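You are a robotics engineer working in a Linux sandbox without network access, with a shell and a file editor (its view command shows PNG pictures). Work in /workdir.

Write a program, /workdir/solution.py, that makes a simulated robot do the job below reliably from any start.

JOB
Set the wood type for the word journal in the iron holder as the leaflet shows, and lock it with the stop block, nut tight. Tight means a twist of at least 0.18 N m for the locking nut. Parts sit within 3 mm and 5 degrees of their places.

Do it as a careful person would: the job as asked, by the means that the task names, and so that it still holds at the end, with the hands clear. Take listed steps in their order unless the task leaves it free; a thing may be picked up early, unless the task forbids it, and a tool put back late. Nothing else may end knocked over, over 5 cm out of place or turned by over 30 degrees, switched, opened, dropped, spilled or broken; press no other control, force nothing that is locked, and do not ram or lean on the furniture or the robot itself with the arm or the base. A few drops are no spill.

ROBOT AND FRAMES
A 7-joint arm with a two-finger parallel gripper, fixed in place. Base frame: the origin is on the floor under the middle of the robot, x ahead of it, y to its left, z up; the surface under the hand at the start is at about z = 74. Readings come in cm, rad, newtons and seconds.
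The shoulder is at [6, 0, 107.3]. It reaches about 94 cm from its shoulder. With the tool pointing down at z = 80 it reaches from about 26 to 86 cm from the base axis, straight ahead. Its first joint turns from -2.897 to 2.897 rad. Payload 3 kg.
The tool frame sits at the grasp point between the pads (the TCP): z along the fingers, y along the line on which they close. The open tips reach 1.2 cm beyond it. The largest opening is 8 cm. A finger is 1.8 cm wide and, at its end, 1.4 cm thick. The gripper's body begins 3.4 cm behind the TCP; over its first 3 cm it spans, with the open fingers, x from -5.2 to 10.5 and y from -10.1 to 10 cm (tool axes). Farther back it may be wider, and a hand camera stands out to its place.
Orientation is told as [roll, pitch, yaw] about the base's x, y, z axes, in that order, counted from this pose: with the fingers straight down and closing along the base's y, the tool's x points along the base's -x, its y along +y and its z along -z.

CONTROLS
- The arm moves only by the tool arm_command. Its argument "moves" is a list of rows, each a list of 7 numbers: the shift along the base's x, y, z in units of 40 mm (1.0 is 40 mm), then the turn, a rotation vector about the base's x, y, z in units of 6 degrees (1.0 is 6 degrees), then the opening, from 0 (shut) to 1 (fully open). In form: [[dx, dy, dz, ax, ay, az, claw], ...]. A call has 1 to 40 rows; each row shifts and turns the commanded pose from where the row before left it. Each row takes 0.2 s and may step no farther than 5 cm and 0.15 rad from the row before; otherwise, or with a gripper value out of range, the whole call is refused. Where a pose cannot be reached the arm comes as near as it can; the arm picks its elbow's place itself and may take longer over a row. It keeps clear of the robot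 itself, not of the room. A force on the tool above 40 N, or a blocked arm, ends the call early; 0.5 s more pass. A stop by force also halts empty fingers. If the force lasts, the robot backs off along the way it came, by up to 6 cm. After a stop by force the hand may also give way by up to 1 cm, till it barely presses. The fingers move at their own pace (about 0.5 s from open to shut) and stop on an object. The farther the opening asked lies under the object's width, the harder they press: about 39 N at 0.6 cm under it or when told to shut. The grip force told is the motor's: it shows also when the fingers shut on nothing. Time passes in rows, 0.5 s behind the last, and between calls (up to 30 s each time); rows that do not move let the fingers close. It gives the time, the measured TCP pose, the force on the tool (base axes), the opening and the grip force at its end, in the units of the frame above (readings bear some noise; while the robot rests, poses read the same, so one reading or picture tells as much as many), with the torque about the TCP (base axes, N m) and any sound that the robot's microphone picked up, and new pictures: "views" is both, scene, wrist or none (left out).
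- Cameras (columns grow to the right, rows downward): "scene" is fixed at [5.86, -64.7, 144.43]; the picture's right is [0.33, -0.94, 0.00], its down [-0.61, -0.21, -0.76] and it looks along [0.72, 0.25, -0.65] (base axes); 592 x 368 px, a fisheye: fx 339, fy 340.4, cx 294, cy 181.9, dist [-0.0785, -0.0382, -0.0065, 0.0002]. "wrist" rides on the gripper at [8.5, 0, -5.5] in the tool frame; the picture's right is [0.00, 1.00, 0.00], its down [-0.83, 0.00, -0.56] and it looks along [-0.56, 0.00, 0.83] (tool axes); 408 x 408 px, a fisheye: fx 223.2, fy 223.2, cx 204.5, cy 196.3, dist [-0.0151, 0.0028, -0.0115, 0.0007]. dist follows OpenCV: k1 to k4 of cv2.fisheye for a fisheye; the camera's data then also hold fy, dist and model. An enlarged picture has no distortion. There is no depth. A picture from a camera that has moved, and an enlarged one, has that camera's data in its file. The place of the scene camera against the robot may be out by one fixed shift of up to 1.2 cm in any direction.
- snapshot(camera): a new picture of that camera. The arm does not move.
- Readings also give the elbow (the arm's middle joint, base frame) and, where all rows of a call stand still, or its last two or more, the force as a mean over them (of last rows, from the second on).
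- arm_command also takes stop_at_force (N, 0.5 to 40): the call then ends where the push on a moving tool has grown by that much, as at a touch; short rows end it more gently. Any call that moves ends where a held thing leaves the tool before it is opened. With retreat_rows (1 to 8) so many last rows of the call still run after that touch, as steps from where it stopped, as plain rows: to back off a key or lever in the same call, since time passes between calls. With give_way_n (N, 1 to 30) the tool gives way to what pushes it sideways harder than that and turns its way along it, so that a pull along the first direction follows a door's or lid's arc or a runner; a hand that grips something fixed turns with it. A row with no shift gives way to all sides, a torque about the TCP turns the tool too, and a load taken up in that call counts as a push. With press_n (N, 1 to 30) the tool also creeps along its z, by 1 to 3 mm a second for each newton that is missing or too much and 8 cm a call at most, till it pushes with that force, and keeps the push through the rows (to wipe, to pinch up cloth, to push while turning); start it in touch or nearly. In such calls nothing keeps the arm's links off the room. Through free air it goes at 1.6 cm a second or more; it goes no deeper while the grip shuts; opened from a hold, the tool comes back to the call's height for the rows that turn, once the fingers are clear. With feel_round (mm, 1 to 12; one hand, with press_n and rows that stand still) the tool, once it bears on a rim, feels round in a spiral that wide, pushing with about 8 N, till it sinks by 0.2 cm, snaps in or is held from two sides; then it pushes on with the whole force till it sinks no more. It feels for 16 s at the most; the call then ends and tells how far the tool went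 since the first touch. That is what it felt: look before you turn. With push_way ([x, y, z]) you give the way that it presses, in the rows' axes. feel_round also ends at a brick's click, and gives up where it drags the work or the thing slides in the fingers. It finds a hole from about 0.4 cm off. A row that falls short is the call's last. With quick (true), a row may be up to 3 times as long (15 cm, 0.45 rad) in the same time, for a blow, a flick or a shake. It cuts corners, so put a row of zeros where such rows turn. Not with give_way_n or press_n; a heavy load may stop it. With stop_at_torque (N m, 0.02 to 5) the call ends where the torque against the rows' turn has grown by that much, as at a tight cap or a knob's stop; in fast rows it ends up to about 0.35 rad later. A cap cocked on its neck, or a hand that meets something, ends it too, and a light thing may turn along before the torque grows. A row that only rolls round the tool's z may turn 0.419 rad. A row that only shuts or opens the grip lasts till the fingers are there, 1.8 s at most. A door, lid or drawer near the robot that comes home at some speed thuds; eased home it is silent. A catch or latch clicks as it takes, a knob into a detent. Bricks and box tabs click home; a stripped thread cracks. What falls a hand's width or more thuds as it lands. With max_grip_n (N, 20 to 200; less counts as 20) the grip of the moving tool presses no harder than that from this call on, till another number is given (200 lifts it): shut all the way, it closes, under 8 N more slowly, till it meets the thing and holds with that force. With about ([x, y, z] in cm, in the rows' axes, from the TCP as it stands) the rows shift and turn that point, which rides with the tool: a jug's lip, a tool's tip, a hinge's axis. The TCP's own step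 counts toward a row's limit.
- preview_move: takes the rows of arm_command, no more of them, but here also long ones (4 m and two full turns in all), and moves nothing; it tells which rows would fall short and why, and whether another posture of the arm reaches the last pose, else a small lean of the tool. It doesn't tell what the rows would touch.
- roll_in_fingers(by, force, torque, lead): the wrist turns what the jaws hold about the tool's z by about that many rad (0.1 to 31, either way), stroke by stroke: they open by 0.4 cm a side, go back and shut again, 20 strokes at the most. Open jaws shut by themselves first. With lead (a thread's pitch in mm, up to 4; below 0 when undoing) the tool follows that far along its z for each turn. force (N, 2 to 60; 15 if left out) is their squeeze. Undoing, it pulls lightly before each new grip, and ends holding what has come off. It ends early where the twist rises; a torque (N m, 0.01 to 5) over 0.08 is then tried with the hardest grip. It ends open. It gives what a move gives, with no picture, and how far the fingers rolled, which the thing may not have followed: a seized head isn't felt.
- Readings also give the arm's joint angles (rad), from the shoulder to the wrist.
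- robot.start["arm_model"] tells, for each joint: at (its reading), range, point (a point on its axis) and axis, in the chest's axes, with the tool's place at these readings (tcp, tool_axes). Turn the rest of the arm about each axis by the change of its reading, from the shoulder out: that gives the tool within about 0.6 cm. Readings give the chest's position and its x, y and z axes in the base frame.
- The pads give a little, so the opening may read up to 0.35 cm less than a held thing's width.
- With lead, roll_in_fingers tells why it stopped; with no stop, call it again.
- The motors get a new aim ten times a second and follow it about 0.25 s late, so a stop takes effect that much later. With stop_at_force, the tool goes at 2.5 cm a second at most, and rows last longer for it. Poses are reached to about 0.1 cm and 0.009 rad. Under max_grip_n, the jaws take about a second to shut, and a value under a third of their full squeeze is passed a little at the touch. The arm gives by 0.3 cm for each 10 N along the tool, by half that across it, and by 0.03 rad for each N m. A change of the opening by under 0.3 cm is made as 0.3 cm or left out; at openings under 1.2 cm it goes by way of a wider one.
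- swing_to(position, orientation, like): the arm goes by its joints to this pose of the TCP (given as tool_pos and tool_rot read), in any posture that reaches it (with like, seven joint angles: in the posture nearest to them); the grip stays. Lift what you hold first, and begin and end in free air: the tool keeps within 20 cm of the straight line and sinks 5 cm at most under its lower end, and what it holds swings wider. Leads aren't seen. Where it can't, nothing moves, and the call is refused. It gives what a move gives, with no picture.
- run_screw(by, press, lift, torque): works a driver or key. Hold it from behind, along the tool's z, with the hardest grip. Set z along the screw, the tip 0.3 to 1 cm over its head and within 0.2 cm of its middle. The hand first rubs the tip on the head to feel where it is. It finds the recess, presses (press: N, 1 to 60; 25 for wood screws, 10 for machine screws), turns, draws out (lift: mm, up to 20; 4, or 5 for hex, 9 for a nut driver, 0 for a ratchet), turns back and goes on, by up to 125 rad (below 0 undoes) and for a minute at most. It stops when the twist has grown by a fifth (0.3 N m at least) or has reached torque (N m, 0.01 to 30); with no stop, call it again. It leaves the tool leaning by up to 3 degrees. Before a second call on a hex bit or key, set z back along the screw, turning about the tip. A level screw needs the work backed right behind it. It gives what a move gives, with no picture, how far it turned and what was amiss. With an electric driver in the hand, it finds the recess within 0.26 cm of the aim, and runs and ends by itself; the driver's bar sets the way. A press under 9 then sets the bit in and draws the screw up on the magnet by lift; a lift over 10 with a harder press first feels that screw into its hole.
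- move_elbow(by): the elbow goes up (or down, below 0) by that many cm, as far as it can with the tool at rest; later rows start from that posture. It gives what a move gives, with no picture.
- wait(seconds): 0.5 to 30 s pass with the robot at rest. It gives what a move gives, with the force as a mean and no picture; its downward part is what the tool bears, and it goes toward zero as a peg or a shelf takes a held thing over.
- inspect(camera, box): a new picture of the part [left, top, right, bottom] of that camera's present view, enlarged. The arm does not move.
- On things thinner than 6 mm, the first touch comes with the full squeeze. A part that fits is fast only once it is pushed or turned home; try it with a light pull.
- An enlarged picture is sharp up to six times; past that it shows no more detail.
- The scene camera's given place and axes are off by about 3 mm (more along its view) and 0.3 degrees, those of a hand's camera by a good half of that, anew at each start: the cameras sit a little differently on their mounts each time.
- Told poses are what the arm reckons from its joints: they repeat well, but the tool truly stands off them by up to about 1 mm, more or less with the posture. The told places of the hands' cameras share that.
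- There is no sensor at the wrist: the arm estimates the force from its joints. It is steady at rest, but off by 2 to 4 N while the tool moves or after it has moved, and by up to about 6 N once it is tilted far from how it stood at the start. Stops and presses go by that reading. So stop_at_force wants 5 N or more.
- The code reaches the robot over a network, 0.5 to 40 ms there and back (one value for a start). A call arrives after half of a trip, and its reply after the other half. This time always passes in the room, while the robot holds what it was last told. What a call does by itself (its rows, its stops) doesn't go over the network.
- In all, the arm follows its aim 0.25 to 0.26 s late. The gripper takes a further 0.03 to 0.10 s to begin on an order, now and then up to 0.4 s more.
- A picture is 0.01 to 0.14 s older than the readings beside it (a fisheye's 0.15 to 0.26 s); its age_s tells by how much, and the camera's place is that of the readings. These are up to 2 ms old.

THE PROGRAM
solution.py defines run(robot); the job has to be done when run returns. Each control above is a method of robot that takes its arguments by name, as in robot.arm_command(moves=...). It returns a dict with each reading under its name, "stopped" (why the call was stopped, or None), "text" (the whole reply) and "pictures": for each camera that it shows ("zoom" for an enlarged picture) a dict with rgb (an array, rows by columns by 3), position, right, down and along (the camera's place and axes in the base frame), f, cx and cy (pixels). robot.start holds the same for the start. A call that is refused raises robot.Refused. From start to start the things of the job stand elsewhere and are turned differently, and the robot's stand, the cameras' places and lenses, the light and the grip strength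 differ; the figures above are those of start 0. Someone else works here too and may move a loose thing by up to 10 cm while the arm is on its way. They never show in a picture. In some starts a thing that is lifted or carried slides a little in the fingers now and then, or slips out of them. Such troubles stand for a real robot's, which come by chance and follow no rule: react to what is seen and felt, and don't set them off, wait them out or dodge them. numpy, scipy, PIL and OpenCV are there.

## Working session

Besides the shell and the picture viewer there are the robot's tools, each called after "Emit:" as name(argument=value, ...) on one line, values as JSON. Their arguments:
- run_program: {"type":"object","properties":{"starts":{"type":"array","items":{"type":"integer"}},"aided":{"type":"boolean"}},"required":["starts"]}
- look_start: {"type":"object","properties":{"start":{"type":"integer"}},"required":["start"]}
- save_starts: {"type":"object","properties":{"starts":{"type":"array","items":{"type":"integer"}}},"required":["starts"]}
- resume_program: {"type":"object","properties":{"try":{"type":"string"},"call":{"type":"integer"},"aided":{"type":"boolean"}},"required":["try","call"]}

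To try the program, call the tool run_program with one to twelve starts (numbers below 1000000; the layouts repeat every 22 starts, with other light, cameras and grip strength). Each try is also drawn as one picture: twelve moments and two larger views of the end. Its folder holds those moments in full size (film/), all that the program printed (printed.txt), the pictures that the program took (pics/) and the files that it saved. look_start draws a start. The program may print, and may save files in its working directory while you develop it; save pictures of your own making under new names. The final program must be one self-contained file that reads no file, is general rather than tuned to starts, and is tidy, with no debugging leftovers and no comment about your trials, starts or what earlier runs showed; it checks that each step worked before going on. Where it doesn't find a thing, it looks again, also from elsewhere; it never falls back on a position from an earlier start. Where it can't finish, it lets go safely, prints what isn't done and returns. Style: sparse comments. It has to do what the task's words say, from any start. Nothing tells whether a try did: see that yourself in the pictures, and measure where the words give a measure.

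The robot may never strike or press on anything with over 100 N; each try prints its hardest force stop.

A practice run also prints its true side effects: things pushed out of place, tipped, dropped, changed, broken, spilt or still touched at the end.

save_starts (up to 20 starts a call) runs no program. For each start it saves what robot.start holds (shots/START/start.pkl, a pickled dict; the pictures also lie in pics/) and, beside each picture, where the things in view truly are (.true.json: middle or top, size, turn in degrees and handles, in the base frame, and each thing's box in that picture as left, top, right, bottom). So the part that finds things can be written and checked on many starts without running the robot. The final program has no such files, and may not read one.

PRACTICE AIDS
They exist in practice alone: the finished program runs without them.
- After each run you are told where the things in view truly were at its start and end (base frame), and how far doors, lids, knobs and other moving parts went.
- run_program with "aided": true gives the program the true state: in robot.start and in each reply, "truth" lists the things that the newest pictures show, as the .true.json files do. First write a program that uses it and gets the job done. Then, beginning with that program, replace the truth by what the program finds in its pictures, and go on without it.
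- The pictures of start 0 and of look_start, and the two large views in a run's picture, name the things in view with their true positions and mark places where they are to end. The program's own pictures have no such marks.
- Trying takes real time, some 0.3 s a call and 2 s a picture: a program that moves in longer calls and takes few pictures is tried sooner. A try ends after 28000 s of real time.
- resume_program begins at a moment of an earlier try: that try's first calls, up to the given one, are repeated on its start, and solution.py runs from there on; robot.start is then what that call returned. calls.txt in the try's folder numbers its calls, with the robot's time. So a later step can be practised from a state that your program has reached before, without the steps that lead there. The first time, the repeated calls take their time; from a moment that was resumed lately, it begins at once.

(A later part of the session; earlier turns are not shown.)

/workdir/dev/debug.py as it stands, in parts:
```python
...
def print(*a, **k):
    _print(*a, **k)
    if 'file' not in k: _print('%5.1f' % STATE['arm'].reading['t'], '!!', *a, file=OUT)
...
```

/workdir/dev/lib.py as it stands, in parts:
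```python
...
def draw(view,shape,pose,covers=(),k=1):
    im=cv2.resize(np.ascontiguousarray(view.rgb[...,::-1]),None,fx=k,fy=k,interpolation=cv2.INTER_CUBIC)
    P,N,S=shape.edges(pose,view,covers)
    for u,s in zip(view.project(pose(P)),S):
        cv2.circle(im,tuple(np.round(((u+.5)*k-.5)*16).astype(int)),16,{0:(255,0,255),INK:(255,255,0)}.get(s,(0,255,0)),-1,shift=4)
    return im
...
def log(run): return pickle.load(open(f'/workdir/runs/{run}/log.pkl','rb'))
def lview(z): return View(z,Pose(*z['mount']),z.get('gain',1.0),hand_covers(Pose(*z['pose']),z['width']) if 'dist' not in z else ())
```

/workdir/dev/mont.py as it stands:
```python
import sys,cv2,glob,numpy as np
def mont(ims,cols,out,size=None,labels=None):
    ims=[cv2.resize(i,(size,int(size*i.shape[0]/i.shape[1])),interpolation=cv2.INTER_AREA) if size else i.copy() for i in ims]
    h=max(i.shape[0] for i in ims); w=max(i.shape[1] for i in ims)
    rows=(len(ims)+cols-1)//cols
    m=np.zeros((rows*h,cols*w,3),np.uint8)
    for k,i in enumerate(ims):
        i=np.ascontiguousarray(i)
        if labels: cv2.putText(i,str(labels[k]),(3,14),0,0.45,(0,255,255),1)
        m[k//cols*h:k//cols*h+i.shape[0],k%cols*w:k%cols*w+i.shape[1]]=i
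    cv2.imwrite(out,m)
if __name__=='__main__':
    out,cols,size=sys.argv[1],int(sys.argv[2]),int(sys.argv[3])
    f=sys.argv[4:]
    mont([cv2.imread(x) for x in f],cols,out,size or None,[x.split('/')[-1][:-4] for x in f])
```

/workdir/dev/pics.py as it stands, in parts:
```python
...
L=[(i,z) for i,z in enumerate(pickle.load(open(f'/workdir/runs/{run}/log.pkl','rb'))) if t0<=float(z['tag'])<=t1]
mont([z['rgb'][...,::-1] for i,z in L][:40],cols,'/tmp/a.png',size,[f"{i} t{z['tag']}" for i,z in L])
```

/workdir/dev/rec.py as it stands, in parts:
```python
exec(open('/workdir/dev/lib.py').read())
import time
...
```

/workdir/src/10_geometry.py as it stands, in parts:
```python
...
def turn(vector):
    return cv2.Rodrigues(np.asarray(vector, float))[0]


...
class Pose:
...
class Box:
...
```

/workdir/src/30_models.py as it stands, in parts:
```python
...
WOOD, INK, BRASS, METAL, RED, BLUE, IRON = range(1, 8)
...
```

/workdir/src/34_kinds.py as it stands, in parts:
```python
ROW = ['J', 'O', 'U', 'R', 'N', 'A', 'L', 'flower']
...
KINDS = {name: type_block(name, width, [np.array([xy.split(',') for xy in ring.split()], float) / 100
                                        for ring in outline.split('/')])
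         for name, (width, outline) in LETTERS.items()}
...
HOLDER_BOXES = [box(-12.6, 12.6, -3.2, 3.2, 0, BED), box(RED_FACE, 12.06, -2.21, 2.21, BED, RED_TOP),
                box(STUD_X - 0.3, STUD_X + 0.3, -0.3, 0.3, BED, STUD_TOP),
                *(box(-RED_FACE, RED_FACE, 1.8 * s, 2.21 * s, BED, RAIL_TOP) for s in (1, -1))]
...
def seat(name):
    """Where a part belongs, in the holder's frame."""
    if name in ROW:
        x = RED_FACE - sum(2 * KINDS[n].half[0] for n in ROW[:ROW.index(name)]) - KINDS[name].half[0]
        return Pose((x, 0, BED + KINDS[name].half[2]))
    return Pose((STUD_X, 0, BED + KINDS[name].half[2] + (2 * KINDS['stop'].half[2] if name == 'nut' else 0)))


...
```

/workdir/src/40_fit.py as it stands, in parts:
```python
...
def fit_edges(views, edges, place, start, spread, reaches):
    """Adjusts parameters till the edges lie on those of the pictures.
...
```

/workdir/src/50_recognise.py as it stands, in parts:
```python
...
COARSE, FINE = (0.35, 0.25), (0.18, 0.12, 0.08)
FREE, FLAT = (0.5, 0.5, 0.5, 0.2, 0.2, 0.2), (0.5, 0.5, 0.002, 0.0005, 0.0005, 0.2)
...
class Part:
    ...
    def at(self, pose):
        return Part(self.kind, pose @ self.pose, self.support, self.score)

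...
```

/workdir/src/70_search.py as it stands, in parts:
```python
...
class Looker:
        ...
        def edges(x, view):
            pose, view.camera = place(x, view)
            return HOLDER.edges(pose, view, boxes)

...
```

```bash
cd /workdir && cat > /tmp/o.py <<'E'
exec(open('/workdir/dev/lib.py').read())
def ref(kind,pose,v,boxes):
    def moved(x): return pose.moved(x[:3],x[3:])
    x,(so,su)=fit_edges([v],lambda x,v:kind.shape.edges(moved(x),v,boxes),lambda x,v:(moved(x),v.camera),np.zeros(6),FLAT,COARSE+FINE)
    w=np.where(so==0,.3,1); return round((w*su).sum()/(w.sum()+3),2), round(su[so==INK].sum()/((so==INK).sum()+3),2), x
L=log('013_start17'); Z_=[z for z in L if z['tag']=='435'][:8]
ims=[]
for z,n in zip(Z_,ROW):
    v=lview(z); H=Pose(*z['holder']); bx=[b.at(H) for b in HOLDER_BOXES+[Box(seat(m),KINDS[m].half) for m in ROW if m!=n]]
    a=ref(KINDS[n],H@seat(n),v,bx); ims.append(draw(v,KINDS[n].shape,(H@seat(n)).moved(a[2][:3],a[2][3:]),bx))
    print(n,a[:2],'flip',ref(KINDS[n],H@seat(n)@Pose(R=turn(Z*np.pi)),v,bx)[:2],'others',max(ref(KINDS[m],H@seat(n),v,bx)[0] for m in ROW if m!=n),max(ref(KINDS[m],H@seat(n),v,bx)[1] for m in ROW if m!=n),'shift',ref(KINDS[n],H@seat(n).moved(-X*1.0),v,bx)[:2])
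mont(ims,4,'/tmp/a.png',400)
E
python3 /tmp/o.py
```

```text
J (np.float64(0.55), np.float64(0.82)) flip (np.float64(0.16), np.float64(0.21)) others 0.33 0.28 shift (np.float64(0.38), np.float64(0.26))
O (np.float64(0.58), np.float64(0.71)) flip (np.float64(0.58), np.float64(0.71)) others 0.32 0.36 shift (np.float64(0.18), np.float64(0.18))
U (np.float64(0.6), np.float64(0.7)) flip (np.float64(0.38), np.float64(0.42)) others 0.5 0.7 shift (np.float64(0.39), np.float64(0.51))
R (np.float64(0.44), np.float64(0.46)) flip (np.float64(0.32), np.float64(0.3)) others 0.46 0.62 shift (np.float64(0.23), np.float64(0.27))
N (np.float64(0.53), np.float64(0.57)) flip (np.float64(0.48), np.float64(0.55)) others 0.36 0.49 shift (np.float64(0.25), np.float64(0.29))
A (np.float64(0.48), np.float64(0.58)) flip (np.float64(0.17), np.float64(0.1)) others 0.26 0.39 shift (np.float64(0.16), np.float64(0.17))
L (np.float64(0.41), np.float64(0.57)) flip (np.float64(0.22), np.float64(0.18)) others 0.32 0.41 shift (np.float64(0.24), np.float64(0.26))
flower (np.float64(0.6), np.float64(0.78)) flip (np.float64(0.6), np.float64(0.78)) others 0.26 0.18 shift (np.float64(0.11), np.float64(0.07))
```

View /tmp/a.png

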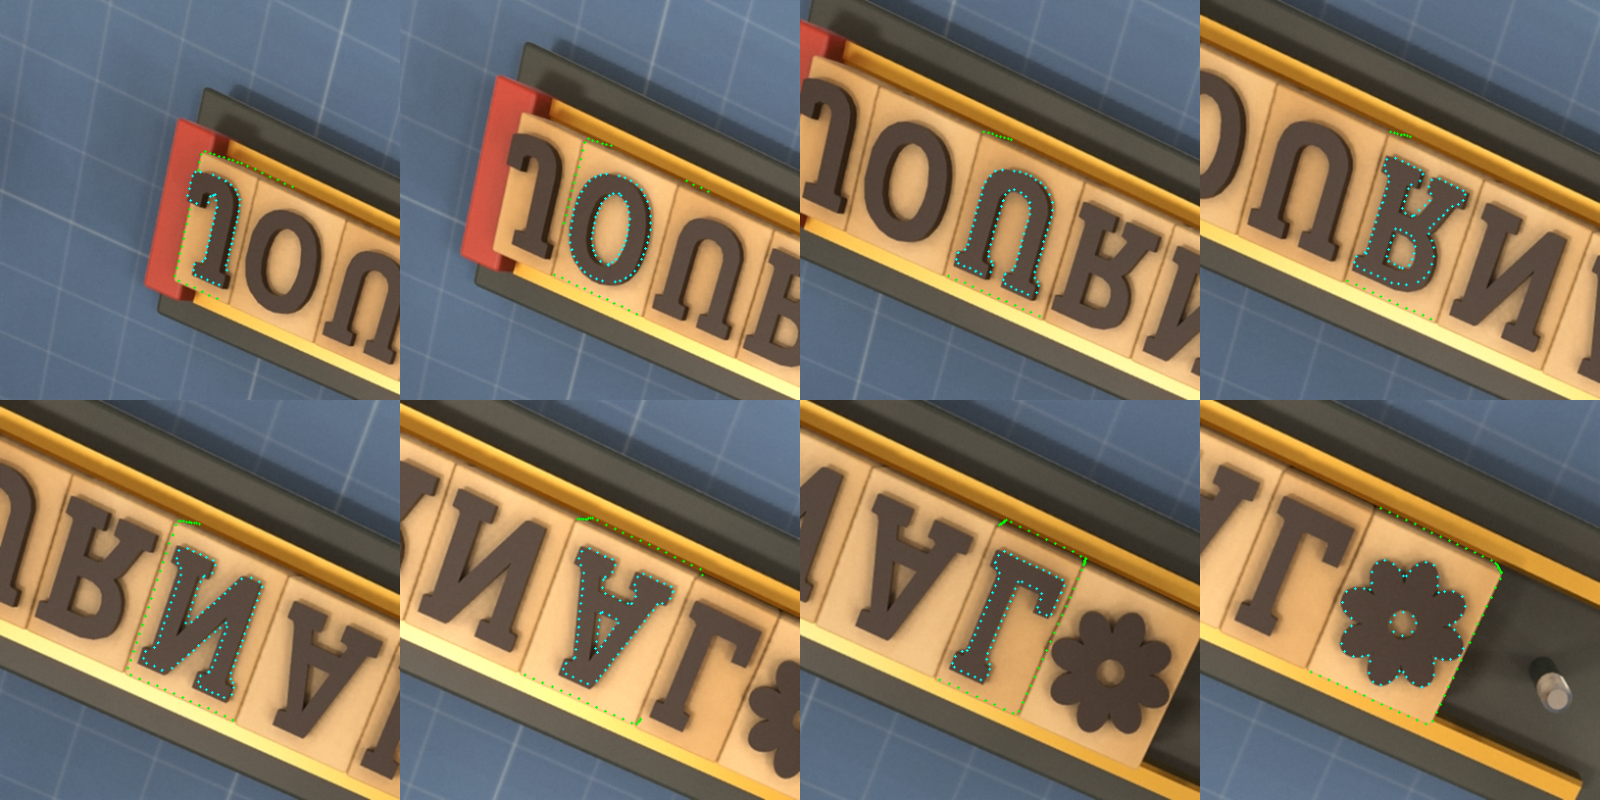

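```bash
cd /workdir && wc -l src/* && cat src/10_geometry* src/20_view* src/30_models* src/32_letters*
```

```text
   83 src/10_geometry.py
   85 src/20_view.py
   90 src/30_models.py
   24 src/32_letters.py
   84 src/34_kinds.py
   70 src/40_fit.py
  174 src/50_recognise.py
  147 src/55_survey.py
  126 src/60_arm.py
   81 src/62_bench.py
  148 src/64_plans.py
  274 src/70_search.py
  288 src/80_job.py
 1674 total
import itertools

import cv2
import numpy as np
from scipy.optimize import least_squares
from scipy.spatial.transform import Rotation

# Lengths are in cm, angles in rad.
X, Y, Z = np.eye(3)
DEG = np.pi / 180


def unit(v):
    return v / np.maximum(np.linalg.norm(v, axis=-1, keepdims=True), 1e-9)


def turn(vector):
    return cv2.Rodrigues(np.asarray(vector, float))[0]


def turn_vector(matrix):
    return Rotation.from_matrix(matrix).as_rotvec()


def angle_between(a, b):
    return float(np.arccos(np.clip(unit(a) @ unit(b), -1, 1)))


def heading(v):
    return float(np.arctan2(v[1], v[0]))


def wrap(angle):
    return (angle + np.pi) % (2 * np.pi) - np.pi


class Pose:
    def __init__(self, p=(0, 0, 0), R=np.eye(3)):
        self.p, self.R = np.array(p, float), R

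    def __call__(self, points):
        return np.asarray(points, float) @ self.R.T + self.p

    def __matmul__(self, other):
        return Pose(self(other.p), self.R @ other.R)

    def local(self, points):
        return (np.asarray(points, float) - self.p) @ self.R

    def inverse(self):
        return Pose(-self.p @ self.R, self.R.T)

    def moved(self, shift=(0, 0, 0), spin=(0, 0, 0)):
        return Pose(self.p + shift, turn(spin) @ self.R)


class Box:
    def __init__(self, pose, half):
        self.pose, self.half = pose, np.array(half, float)

    def at(self, pose):
        return Box(pose @ self.pose, self.half)

    def distance(self, points):
        """Below 0 inside."""
        d = np.abs(self.pose.local(points)) - self.half
        return np.linalg.norm(np.maximum(d, 0), axis=-1) + np.minimum(d.max(-1), 0)

    def hides(self, points, eye):
        start, way = self.pose.local(points), (eye - points) @ self.pose.R + 1e-9
        a, b = (-self.half - start) / way, (self.half - start) / way
        return np.maximum(np.minimum(a, b).max(-1), 0) < np.minimum(np.maximum(a, b).min(-1), 1)

    def surface(self, step):
        grid = np.array(list(itertools.product(*(np.linspace(-1, 1, 2 + int(2 * h / step)) for h in self.half))))
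        return self.pose(grid[np.abs(grid).max(1) == 1] * self.half)


def box(*limits):
    low, high = np.sort(np.reshape(limits, (3, 2))).T
    return Box(Pose((low + high) / 2), (high - low) / 2)


# ---------------------------------------------------------------- pictures

class View:
    """A picture and its camera; mount corrects the camera's told place, gain its colour cast."""

    def __init__(self, picture, mount=Pose(), gain=1.0, covers=()):
        axes = np.column_stack([picture[k] for k in ('right', 'down', 'along')])
        self.told = Pose(picture['position'], Rotation.from_matrix(axes).as_matrix())
        self.camera = self.told @ mount
        self.f = np.array([picture['f'], picture.get('fy', picture['f'])], float)
        self.centre = np.array([picture['cx'], picture['cy']], float)
        self.dist = np.array(picture['dist'], float) if picture.get('model') == 'fisheye' else None
        self.rgb = picture['rgb']
        self.shape = self.rgb.shape[:2]
        self.smooth = cv2.GaussianBlur((self.rgb * gain).astype(np.float32), (0, 0), 1.0)
        hidden = np.zeros(self.shape, np.uint8)
        for shape, pose in covers:
            hidden |= shape.paint(self.shape, pose, self.project, self.camera.p)
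        self.hidden = cv2.dilate(hidden, np.ones((5, 5), np.uint8))

    def project(self, points, camera=None):
        c = (camera or self.camera).local(points)
        if self.dist is None:
            return c[..., :2] / np.maximum(c[..., 2:], 1e-3) * self.f + self.centre
        off_axis = np.arctan2(np.hypot(c[..., 0], c[..., 1]), c[..., 2])
        a = np.minimum(off_axis, 1.2)
        radius = off_axis * (1 + sum(k * a ** (2 * i + 2) for i, k in enumerate(self.dist)))
        return unit(c[..., :2]) * radius[..., None] * self.f + self.centre

    def rays(self, pixels):
        d = (np.asarray(pixels, float) - self.centre) / self.f
        if self.dist is not None:
            radius = np.linalg.norm(d, axis=-1, keepdims=True)
            a = radius
            for _ in range(5):
                a = radius / (1 + sum(k * a ** (2 * i + 2) for i, k in enumerate(self.dist)))
            d = unit(d) * np.tan(np.minimum(a, 1.5))
        return unit(np.concatenate([d, np.ones_like(d[..., :1])], -1)) @ self.camera.R.T

    def on_level(self, pixels, z):
        d = self.rays(pixels)
        return self.camera.p + d * (z - self.camera.p[2]) / np.minimum(d[..., 2:], -1e-3)

    def scale(self, point):
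        """Pixels to the cm at that point."""
        return self.f[0] / max(self.camera.local(point)[2], 1.0)

    def inside(self, pixels, border=2):
        return ((pixels >= border) & (pixels < np.array(self.shape[::-1]) - 1 - border)).all(-1)

    def sample(self, pixels):
        return sample(self.smooth, pixels)


def sample(image, pixels, mode=cv2.INTER_LINEAR):
    at = np.ascontiguousarray(pixels, np.float32).reshape(len(pixels), -1, 2)
    values = cv2.remap(image, at, None, mode, borderMode=cv2.BORDER_REPLICATE)
    return values.reshape(pixels.shape[:-1] + image.shape[2:])


def warmth(rgb):
    return (rgb[..., 0] - rgb[..., 2]) / (rgb[..., 0] + rgb[..., 2] + 16)


def redness(rgb):
    return (rgb[..., 0] - rgb[..., 1]) / (rgb[..., 0] + rgb[..., 1] + 16)


def yellowness(rgb):
    return (rgb[..., 1] - rgb[..., 2]) / (rgb[..., 1] + rgb[..., 2] + 16)


def brightness(rgb):
    return (rgb[..., 0] + rgb[..., 1]) / 2


def ramp(value, low, high):
    return np.clip((value - low) / (high - low), 0, 1)


def disc(diameter):
    n = int(diameter) // 2 * 2 + 1
    return cv2.getStructuringElement(cv2.MORPH_ELLIPSE, (n, n))


# ---------------------------------------------------------------- shapes of the things

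WOOD, INK, BRASS, METAL, RED, BLUE, IRON = range(1, 8)


def rectangle(x0, x1, y0, y1):
    return np.array([[x0, y0], [x1, y0], [x1, y1], [x0, y1]], float)


def circle(radius, x=0.0, sides=20):
    a = np.arange(sides) * 2 * np.pi / sides
    return np.column_stack([x + radius * np.cos(a), radius * np.sin(a)])


class Prism:
    """Rings (outer ones anticlockwise) drawn out from z0 to z1."""

    def __init__(self, stuff, rings, z0, z1, step=0.2):
        self.stuff, self.z0, self.z1 = stuff, z0, z1
        self.convex = len(rings) == 1 and cv2.isContourConvex(rings[0].astype(np.float32))
        self.splits = np.cumsum([len(r) for r in rings])[:-1]
        flat = np.vstack(rings)
        self.corners = np.array([np.column_stack([flat, np.full(len(flat), z)]) for z in (z0, z1)])
        marks = []
        for ring in rings:
            ring = np.column_stack([ring, np.zeros(len(ring))])
            sides = np.roll(ring, -1, 0) - ring
            normals = np.cross(unit(sides), Z)
            for i, (start, side, normal) in enumerate(zip(ring, sides, normals)):
                n = max(1, round(np.linalg.norm(side) / step))
                for s, (z, cap) in itertools.product((np.arange(n) + 0.5) / n, ((z0, -Z), (z1, Z))):
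                    marks.append((start + s * side + z * Z, unit(side), cap, normal))
                n = int((z1 - z0) / step) if self.convex else 0
                for s in (np.arange(n) + 0.5) / max(n, 1):
                    marks.append((start + (z0 + s * (z1 - z0)) * Z, Z, normals[i - 1], normal))
        self.points, self.tangents, self.face_a, self.face_b = np.array(marks).transpose(1, 0, 2)

    def paint(self, image, to_pixels, value):
        low, high = np.round(np.clip(to_pixels(self.corners), -2000, 2000) * 16).astype(np.int32)
        if self.convex:
            cv2.fillConvexPoly(image, cv2.convexHull(np.vstack([low, high])), value, shift=4)
            return
        for s in np.linspace(0, 1, 2 + min(int(np.abs(high - low).max()) // 32, 8)):
            level = (low + s * (high - low)).astype(np.int32)
            cv2.fillPoly(image, np.split(level, self.splits), value, shift=4)


class Shape:
    """Prisms stacked along z."""

    def __init__(self, prisms):
        self.prisms = prisms
        self.stuffs = np.array([0] + [p.stuff for p in prisms], np.uint8)
        self.corners = np.vstack([p.corners.reshape(-1, 3) for p in prisms])

    def paint(self, size, pose, project, eye):
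        """A picture of which prism, counted from 1, shows where."""
        image, height = np.zeros(size, np.uint8), pose.local(eye)[2]
        for number, prism in sorted(enumerate(self.prisms, 1), key=lambda p: -max(p[1].z0 - height, height - p[1].z1, 0)):
            prism.paint(image, lambda c: project(pose(c)), number)
        return image

    def edges(self, pose, view, boxes=()):
        """Visible edge points (own frame), their outward normals in the picture and their sorts (0: a crease)."""
        labels = self.paint(view.shape, pose, view.project, view.camera.p)
        eye, found = pose.local(view.camera.p), []
        for number, prism in enumerate(self.prisms, 1):
            look = unit(eye - prism.points)
            a, b = (prism.face_a * look).sum(1), (prism.face_b * look).sum(1)
            outline = a * b < 0
            crease = (np.minimum(a, b) > 0.15) & ((prism.face_a * prism.face_b).sum(1) < 0.5)
            keep = outline | (crease & (prism.stuff != INK))
            if not keep.any():
                continue
            points, outline = prism.points[keep], outline[keep]
            at = view.project(pose(points))
            along = view.project(pose(points + 0.01 * prism.tangents[keep])) - at
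            normals = unit(along[:, ::-1] * [1, -1])
            outward = view.project(pose(points + 0.01 * (prism.face_a + prism.face_b)[keep])) - at
            normals *= np.where((normals * outward).sum(1, keepdims=True) < 0, -1, 1)
            inner, outer = (sample(labels, at + s * normals, cv2.INTER_NEAREST) for s in (-2.5, 2.5))
            seen = (inner == number) & (self.stuffs[outer] != INK) & ((outer != number) == outline)
            seen &= view.inside(at, 4) & (sample(view.hidden, at, cv2.INTER_NEAREST) == 0)
            for other in boxes:
                seen &= ~other.hides(pose(points), view.camera.p)
            sorts = np.where(self.stuffs[outer] != prism.stuff, prism.stuff, 0)
            found.append((points[seen], normals[seen], sorts[seen]))
        return [np.concatenate(part) for part in zip(*found)] if found else ([], [], [])


# Width of each block, and the outline of its mirrored letter as x,y in tenths of a mm.
LETTERS = {
    'J': (1.51, '-64,95 -52,92 -45,83 -45,-75 -38,-103 -20,-119 12,-126 45,-123 66,-112 67,-45 34,-45 34,-65 29,-79 '
          '15,-84 0,-79 -7,-65 -7,83 0,92 15,95 15,127 -64,127'),
    'O': (2.36, '85,0 81,45 71,79 53,105 30,121 0,126 -30,121 -53,105 -71,79 -81,45 -85,0 -81,-45 -71,-79 -53,-105 '
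          '-30,-121 0,-126 30,-121 53,-105 71,-79 81,-45 / 46,-38 36,-66 21,-83 0,-89 -21,-83 -36,-66 -46,-38 '
          '-49,0 -46,38 -36,66 -21,83 0,89 21,83 36,66 46,38 49,0'),
    'U': (2.47, '-91,95 -80,92 -74,83 -74,-65 -64,-98 -38,-118 0,-125 38,-118 64,-98 74,-65 74,83 80,92 91,95 '
          '91,125 22,125 22,95 34,92 39,83 39,-55 28,-78 0,-86 -28,-78 -39,-55 -39,83 -34,92 -22,95 -22,125 '
          '-91,125'),
    'R': (2.21, '-10,123 -42,110 -60,82 -63,45 -52,10 -31,-11 -67,-88 -83,-96 -83,-124 -15,-124 -15,-96 -29,-84 '
          '0,-25 35,-25 35,-82 29,-92 16,-96 16,-124 86,-124 86,-96 74,-92 68,-82 68,83 73,92 86,96 86,123 / '
          '35,89 35,9 -6,8 -24,22 -31,50 -24,78 -6,90'),
    'N': (2.57, '-96,95 -85,92 -79,83 -79,-125 -44,-125 44,40 44,-82 38,-91 26,-94 26,-125 96,-125 96,-94 84,-91 '
          '78,-82 78,83 84,92 96,95 96,125 44,125 -45,-38 -45,83 -39,92 -27,95 -27,125 -96,125'),
    'A': (2.67, '-82,-88 -98,-94 -98,-125 -24,-125 -24,-94 -38,-88 -30,-57 35,-57 43,-88 30,-94 30,-125 97,-125 '
          '97,-94 80,-88 32,92 48,97 48,125 -18,125 / 1,77 24,-23 -23,-23'),
    'L': (1.9, '-3,97 8,93 14,84 14,-90 -34,-90 -42,-82 -42,-50 -73,-50 -73,-125 71,-125 71,-94 58,-91 52,-82 '
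          '52,84 58,93 71,97 71,126 -3,126'),
    'E': (1.8, '-63,58 -37,58 -35,88 18,88 18,20 -50,20 -50,-15 18,-15 18,-88 -39,-88 -41,-58 -69,-58 -69,-125 '
          '70,-125 70,-96 58,-91 53,-82 53,83 58,92 70,97 70,125 -63,125'),
    'T': (2.09, '-77,55 -50,55 -47,88 -18,88 -18,-85 -25,-93 -41,-96 -41,-125 41,-125 41,-96 25,-93 18,-85 18,88 '
          '47,88 50,55 77,55 77,125 -77,125'),
}
```

```bash
cd /workdir && cat src/34_kinds* src/40_fit* src/50_recognise*
```

```text
ROW = ['J', 'O', 'U', 'R', 'N', 'A', 'L', 'flower']
STEPS = ROW + ['stop', 'nut']
TITLES = {name: f'the {name}' + ' block' * (name != 'nut') for name in STEPS}


class Kind:
    """A loose thing. Its own frame, at its middle, is the holder's once it is set."""

    def __init__(self, name, half, prisms, two_way=False):
        self.name, self.half, self.shape, self.two_way = name, np.array(half), Shape(prisms), two_way

    def depth(self, R):
        """How far it reaches below its middle."""
        return -(self.shape.corners @ R[2]).min()

    def tilt(self, R):
        """How far its face is turned from up; the stop block has two."""
        return float(np.arccos(np.clip(abs(R[2, 2]) if self.name == 'stop' else R[2, 2], -1, 1)))

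    def wobble(self, R):
        """How far it is from lying flat on some side."""
        if self.name == 'nut':
            return abs((self.tilt(R) + np.pi / 4) % (np.pi / 2) - np.pi / 4)
        return float(np.arccos(min(np.abs(R[2]).max(), 1)))


def type_block(name, width, rings):
    side = width / 2 - 0.015
    return Kind(name, (width / 2, 1.7, 1.15), [Prism(WOOD, [rectangle(-side, side, -1.685, 1.685)], -1.15, 0.83),
                                               Prism(INK, rings, 0.83, 1.16, 0.15)], name in ('O', 'flower'))


def flower_rings():
    a = np.arange(48) * np.pi / 24
    return [(0.87 + 0.44 * np.abs(np.cos(4 * a)))[:, None] * circle(1, sides=48), circle(0.28, sides=8)[::-1]]


def bore(radius, z):
    return [Prism(INK, [circle(radius, sides=16)], low, low + 0.005) for low in (z, -z - 0.005)]


KINDS = {name: type_block(name, width, [np.array([xy.split(',') for xy in ring.split()], float) / 100
                                        for ring in outline.split('/')])
         for name, (width, outline) in LETTERS.items()}
KINDS['flower'] = type_block('flower', 2.8, flower_rings())
TYPES = list(KINDS.values())
KINDS['stop'] = Kind('stop', (1.8, 1.7, 1.0),
                     [Prism(METAL, [rectangle(-1.785, 1.785, -1.685, 1.685)], -1, 1), *bore(0.37, 1.0)], True)
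KINDS['nut'] = Kind('nut', (1.3, 1.3, 0.75), [Prism(BRASS, [circle(1.28, sides=48)], -0.25, 0.75),
                                              Prism(BRASS, [circle(0.7, sides=28)], -0.75, -0.25), *bore(0.32, 0.75)], True)

# The holder's frame lies on the board under its middle, x toward the red end.
BED, RAIL_TOP, RED_TOP, STUD_TOP, RED_FACE, STUD_X = 1.2, 2.1, 2.63, 4.2, 11.08, -9.28
HOLDER = Shape([Prism(IRON, [rectangle(-12.55, 12.55, -3.18, 3.18)], 0, BED - 0.15, 0.4),
                Prism(BRASS, [rectangle(-RED_FACE, RED_FACE, 1.8, 2.21)], BED, RAIL_TOP, 0.3),
                Prism(BRASS, [rectangle(-RED_FACE, RED_FACE, -2.21, -1.8)], BED, RAIL_TOP, 0.3),
                Prism(RED, [rectangle(RED_FACE, 12.06, -2.21, 2.21)], BED, RED_TOP, 0.15)])
RAILS = Shape(HOLDER.prisms[1:])
HOLDER_BOXES = [box(-12.6, 12.6, -3.2, 3.2, 0, BED), box(RED_FACE, 12.06, -2.21, 2.21, BED, RED_TOP),
                box(STUD_X - 0.3, STUD_X + 0.3, -0.3, 0.3, BED, STUD_TOP),
                *(box(-RED_FACE, RED_FACE, 1.8 * s, 2.21 * s, BED, RAIL_TOP) for s in (1, -1))]
TABLE, BOARD_HALF, BOARD_HEIGHT, LEAFLET_SIZE = 74.0, np.array([33.0, 12.0]), 0.9, (42.0, 28.5)
BOARD = Shape([Prism(BLUE, [rectangle(-33, 33, -12, 12)], -0.01, 0, 1.0)])


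def seat(name):
    """Where a part belongs, in the holder's frame."""
    if name in ROW:
        x = RED_FACE - sum(2 * KINDS[n].half[0] for n in ROW[:ROW.index(name)]) - KINDS[name].half[0]
        return Pose((x, 0, BED + KINDS[name].half[2]))
    return Pose((STUD_X, 0, BED + KINDS[name].half[2] + (2 * KINDS['stop'].half[2] if name == 'nut' else 0)))


CAMERA = Pose((8.5, 0, -5.5), np.array([[0, 1, 0], [-0.8268, 0, -0.5625], [-0.5625, 0, 0.8268]]).T)
FINGER = Shape([Prism(IRON, [np.array([[0, 1.25], [0, -3.4], [3.0, -3.4], [1.6, 1.25]])], -1.05, 1.05)])
PALM = Shape([Prism(IRON, [rectangle(-2.3, 2.3, -10.2, 10.2)], -5.0, -3.4)])


def hand_covers(tool, opening):
    """The hand's parts that hide things from its camera."""
    return [(PALM, tool)] + [(FINGER, tool @ Pose(s * opening / 2 * Y, np.column_stack([s * Y, Z, s * X])))
                             for s in (1, -1)]


# ---------------------------------------------------------------- fitting shapes to edges

def find_edges(view, pixels, normals, sorts, reach):
    """How far along each normal the picture's edge lies, and how clear it is (0 to 1)."""
    steps = np.arange(-int(reach) - 3, int(reach) + 4)
    line = pixels[:, None] + normals[:, None] * steps[:, None]
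    beside = normals[:, None, ::-1] * [1.5, -1.5]
    rgb = (view.sample(line) + view.sample(line + beside) + view.sample(line - beside)) / 3
    inner, outer = rgb[:, :-4], rgb[:, 4:]
    level = brightness(inner + outer) / 2 + 15
    change = np.abs(outer - inner).max(-1) / level / 0.08
    cooler = (warmth(inner) - warmth(outer)) / 0.08
    lighter = (brightness(outer) - brightness(inner)) / level / 0.25
    less_red = (redness(inner) - redness(outer)) / 0.08
    sorts = sorts[:, None]
    response = np.select([(sorts == WOOD) | (sorts == BRASS), sorts == BLUE, sorts == INK, sorts == RED],
                         [cooler, -cooler, lighter, less_red], change)
    middle = response[:, 1:-1]
    merit = np.sqrt(np.clip(middle, 0, 3)) * np.exp(-0.7 * (steps[3:-3] / reach) ** 2)
    merit *= (middle >= response[:, :-2]) & (middle > response[:, 2:])
    row, peak = np.arange(len(pixels))[:, None], merit.argmax(1)[:, None] + 1
    # Colour ratios shift an edge toward its darker side, so it is placed by the plain colour step.
    near = np.clip(peak + np.arange(-2, 3), 0, response.shape[1] - 1)
    jump = (outer - inner)[row, near]
    jump = np.maximum((jump * jump[:, 2:3]).sum(-1), 0)
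    jump = np.maximum(jump - 0.5 * jump.max(1, keepdims=True), 1e-6)
    offset = (jump * steps[near + 2]).sum(1) / jump.sum(1)
    return offset, ramp(response[row, peak][:, 0], 0.25, 0.8) * (merit.max(1) > 0)


def fit_edges(views, edges, place, start, spread, reaches):
    """Adjusts parameters till the edges lie on those of the pictures.

    edges(x, view) gives what Shape.edges gives; place(x, view) the thing's pose and the camera's.
    Returns the parameters and, for each edge point, its sort and how well it is borne out.
    """
    x, spread = np.array(start, float), np.array(spread, float)

    def pixels(x, view, points):
        pose, camera = place(x, view)
        return view.project(pose(points), camera)

    support = np.zeros((2, 0))
    for reach in reaches:
        rows, offsets, weights, sorts = [], [], [], []
        for view in views:
            points, normals, sort = edges(x, view)
            if len(points) < 6:
                continue
            scale = view.scale(place(x, view)[0](points.mean(0)))
            at = pixels(x, view, points)
            offset, clear = find_edges(view, at, normals, sort, max(reach * scale, 2.5))
            rows.append(np.column_stack([((pixels(x + 1e-4 * e, view, points) - at) * normals).sum(1)
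                                         for e in np.eye(len(x))]) / 1e-4 / scale)
            offsets.append(offset / scale)
            weights.append(clear)
            sorts.append(sort)
        if not rows:
            break
        rows, offsets, weights, sorts = (np.concatenate(a) for a in (rows, offsets, weights, sorts))
        rows, step = rows * spread, np.zeros(len(x))
        for _ in range(4):
            w = weights * np.where(sorts == 0, 0.3, 1) / (1 + ((offsets - rows @ step) / (0.3 * reach)) ** 2)
            w = w / max(0.1, reach) ** 2
            step = np.linalg.solve((rows.T * w) @ rows + np.eye(len(x)), (rows.T * w) @ offsets - (x - start) / spread)
        x += step * spread
        support = np.array([sorts, weights * np.exp(-((offsets - rows @ step) / 0.06) ** 2)])
    return x, support


# ---------------------------------------------------------------- recognising the loose things

COARSE, FINE = (0.35, 0.25), (0.18, 0.12, 0.08)
FREE, FLAT = (0.5, 0.5, 0.5, 0.2, 0.2, 0.2), (0.5, 0.5, 0.002, 0.0005, 0.0005, 0.2)
COLOURS = np.eye(IRON + 1, dtype=np.float32)[:, [WOOD, INK, BRASS]]


class Part:
    def __init__(self, kind, pose, support=0.0, score=0.0):
        self.kind, self.pose, self.support, self.score = kind, pose, support, score
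        self.views = []

    def at(self, pose):
        return Part(self.kind, pose @ self.pose, self.support, self.score)

    @property
    def box(self):
        return Box(self.pose, self.kind.half)

    @property
    def tilt(self):
        return self.kind.tilt(self.pose.R)

    @property
    def hides_letter(self):
        return self.kind in TYPES and self.tilt > 50 * DEG


def colour_maps(view, point):
    """How well each pixel suits wood, ink and brass, from -1 to 1."""
    yellow, red, bright = yellowness(view.smooth), redness(view.smooth), brightness(view.smooth)
    warm = ramp(yellow, 0.05, 0.09)
    near = np.zeros(view.shape, np.uint8)
    cv2.circle(near, tuple(int(c) for c in view.project(point)), int(2.5 * view.scale(point)), 1, -1)
    lit = bright[(warm > 0.9) & (near > 0)]
    bright = bright / (np.percentile(lit, 85) if len(lit) > 30 else 200.0)
    brass = warm * ramp(yellow - red, 0.1, 0.16)
    wood = warm * (1 - brass) * ramp(bright + 1.5 * yellow, 0.52, 0.66)
    ink = (1 - wood) * ramp(bright + yellow, 0.7, 0.56) * np.maximum(warm, ramp(red - 0.8 * yellow, 0.005, 0.03))
    return ((2 * np.dstack([wood, ink, brass]) - 1) * (view.hidden == 0)[..., None]).astype(np.float32)


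def attitudes(kind, all_ways):
    """Turns in which a thing may lie: face up, or else tipped, on a side or face down."""
    if kind.name == 'nut':
        tips = [turn(X * t * DEG) for t in (22, 48, 70, 90, 158)]
        return [np.eye(3), turn(X * np.pi)] + [turn(Z * a * DEG) @ t for t in tips for a in range(0, 360, 20)]
    turns = [turn(Z * a * DEG) for a in range(0, 180 if kind.two_way else 360, 12)]
    if not all_ways:
        return turns
    tips = [turn(20 * DEG * np.array([np.cos(a), np.sin(a), 0])) for a in np.arange(6) * np.pi / 3]
    sides = [turn(v * np.pi / 2) for v in (Y, -Y, X, -X, 2 * Y)]
    return [t @ r for t in tips for r in turns] + [turn(Z * a * DEG) @ s for s in sides for a in range(0, 360, 15)]


def rough_places(view, maps, point, ground, choices):
    """For each (kind, turn), the place near point where its colours suit the picture best."""
    k = 9 / view.scale(point)
    corner = view.project(point) - 41.5 / k
    window = np.array([[k, 0, -k * corner[0]], [0, k, -k * corner[1]]])
    small = cv2.warpAffine(cv2.GaussianBlur(maps, (0, 0), 0.6 / k), window, (84, 84))
    found = []
    for kind, R in choices:
        level = ground + kind.depth(R)
        pose = Pose(view.on_level(corner + 41.5 / k, level), R)
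        labels = kind.shape.paint((48, 48), pose, lambda p: (view.project(p) - corner) * k - 18, view.camera.p)
        _, gain, _, at = cv2.minMaxLoc(cv2.matchTemplate(small, COLOURS[kind.shape.stuffs[labels]], cv2.TM_CCORR))
        found.append(Part(kind, Pose(view.on_level(corner + (np.array(at) + 23.5) / k, level), R), score=gain))
    return sorted(found, key=lambda part: -part.score)


def refine(kind, pose, views, reaches=COARSE + FINE, spread=FREE, boxes=(), axes=np.eye(3)):
    """The part as it fits the pictures; spread is how far it may shift along and turn about the axes."""
    def moved(x):
        return pose.moved(axes @ x[:3], axes @ x[3:])

    x, (sorts, support) = fit_edges(views, lambda x, v: kind.shape.edges(moved(x), v, boxes),
                                    lambda x, v: (moved(x), v.camera), np.zeros(6), spread, reaches)
    weights = np.where(sorts == 0, 0.3, 1)
    return Part(kind, moved(x), (weights * support).sum() / (weights.sum() + 3))


def colour_fit(part, view, maps):
    """The area (cm2) that the part explains, and the area that it takes up."""
    labels = part.kind.shape.stuffs[part.kind.shape.paint(view.shape, part.pose, view.project, view.camera.p)]
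    gain = (maps * COLOURS[labels]).sum()
    return np.array([gain, np.count_nonzero(labels[view.hidden == 0])]) / view.scale(part.pose.p) ** 2


def distinct(parts, count):
    kept = []
    for part in parts:
        axes = [2] if part.kind.name == 'nut' else [1, 2]
        if all(k.kind is not part.kind or (k.pose.R * part.pose.R).sum(0)[axes].min() < 0.85 for k in kept):
            kept.append(part)
        if len(kept) == count:
            break
    return kept


def match_colours(views, point, ground, kinds, all_ways):
    """Readings of the wooden or brass thing near point, the best first."""
    maps = [colour_maps(v, point) for v in views]
    choices = [(kind, R) for kind in kinds for R in attitudes(kind, all_ways)]
    rough = rough_places(views[0], maps[0], point, ground, choices)
    tried = distinct(rough, 10 if all_ways else 4)
    tried += distinct([p for p in rough if p.kind.name == 'nut' and p not in tried], 3)
    readings = [refine(p.kind, refine(p.kind, p.pose, views[:1], (0.35, 0.25)).pose, views) for p in tried]
    best = max(readings, key=lambda p: p.support)
    if best.kind.name != 'nut':
        twins = [(k, best.pose @ Pose(R=turn(Z * a))) for k in kinds for a in (0, np.pi)
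                 if k.name != 'nut' and abs(k.half[0] - best.kind.half[0]) < 0.13 and (k is not best.kind or a)]
        readings += [refine(kind, pose, views, (0.15, 0.1, 0.08)) for kind, pose in twins]
    areas = np.array([sum(colour_fit(p, v, m) for v, m in zip(views, maps)) for p in readings])
    whole = max(areas[areas[:, 0].argmax(), 1], 1.0)
    for part, gain in zip(readings, areas[:, 0]):
        part.score = (part.support + gain / whole) / 2
    return sorted(readings, key=lambda p: -p.score)


def dark_spots(rgb, scale):
    """How much each pixel looks like the stop block's hole; scale is in pixels to the cm."""
    bright = cv2.GaussianBlur(brightness(rgb), (0, 0), 0.1 * scale) + 10
    ring = disc(1.7 * scale)
    ring = ring - cv2.erode(ring, disc(3), borderValue=0)
    plain = np.abs(warmth(rgb)) < 0.14
    plain = cv2.filter2D(plain.astype(np.float32), -1, ring / ring.sum()) > 0.9
    return (1 - bright / cv2.erode(bright, ring)) * plain


def match_stop(views, point, ground):
    """Readings of the stop block, sought from its hole, the best first."""
    view, kind = views[0], KINDS['stop']
    scale = view.scale(point)
    spots = dark_spots(view.smooth, scale) * (1 - view.hidden)
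    rows, columns = np.indices(view.shape)
    u, v = view.project(point)
    spots[np.hypot(columns - u, rows - v) > 2.5 * scale] = 0
    _, depth, _, at = cv2.minMaxLoc(spots)
    if depth < 0.15:
        return []
    hole = (spots > depth / 2) & (np.hypot(columns - at[0], rows - at[1]) < 0.7 * scale)
    hole = np.array([columns[hole].mean(), rows[hole].mean()])
    rough = []
    for R in attitudes(kind, True):
        face = R[:, 2] * np.sign(R[:, 2] @ (view.camera.p - point))
        pose = Pose(view.on_level(hole, ground + kind.depth(R) + face[2]) - face, R)
        points, normals, sorts = kind.shape.edges(pose, view)
        if len(points) > 20:
            offset, clear = find_edges(view, view.project(pose(points)), normals, sorts, 0.25 * scale)
            rough.append(Part(kind, pose, score=np.mean(clear * np.exp(-(offset / scale / 0.2) ** 2))))
    readings = [refine(kind, refine(kind, p.pose, views[:1], (0.3, 0.2)).pose, views)
                for p in distinct(sorted(rough, key=lambda p: -p.score), 6)]
    if readings:
        best = max(readings, key=lambda p: p.support)
        readings.append(refine(kind, best.pose @ Pose(R=turn(Z * np.pi / 2)), views, (0.2, 0.15, 0.1, 0.08)))
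    for part in readings:
        part.score = part.support
        part.pose = part.pose @ Pose(R=turn(X * np.pi * (part.pose.R[2, 2] < 0)))
    return sorted(readings, key=lambda p: -p.score)


def recognise(views, point, ground, kinds):
    readings = []
    coloured = [k for k in kinds if k.name != 'stop']
    if coloured and (colour_maps(views[0], point)[..., ::2] > 0.5).sum() > views[0].scale(point) ** 2:
        readings = match_colours(views, point, ground, coloured, False)
        if readings[0].score < 0.76:
            readings += match_colours(views, point, ground, coloured, True)
    if KINDS['stop'] in kinds and max((p.score for p in readings), default=0) < 0.7:
        readings += match_stop(views, point, ground)
    return sorted(readings, key=lambda p: -p.score)
```

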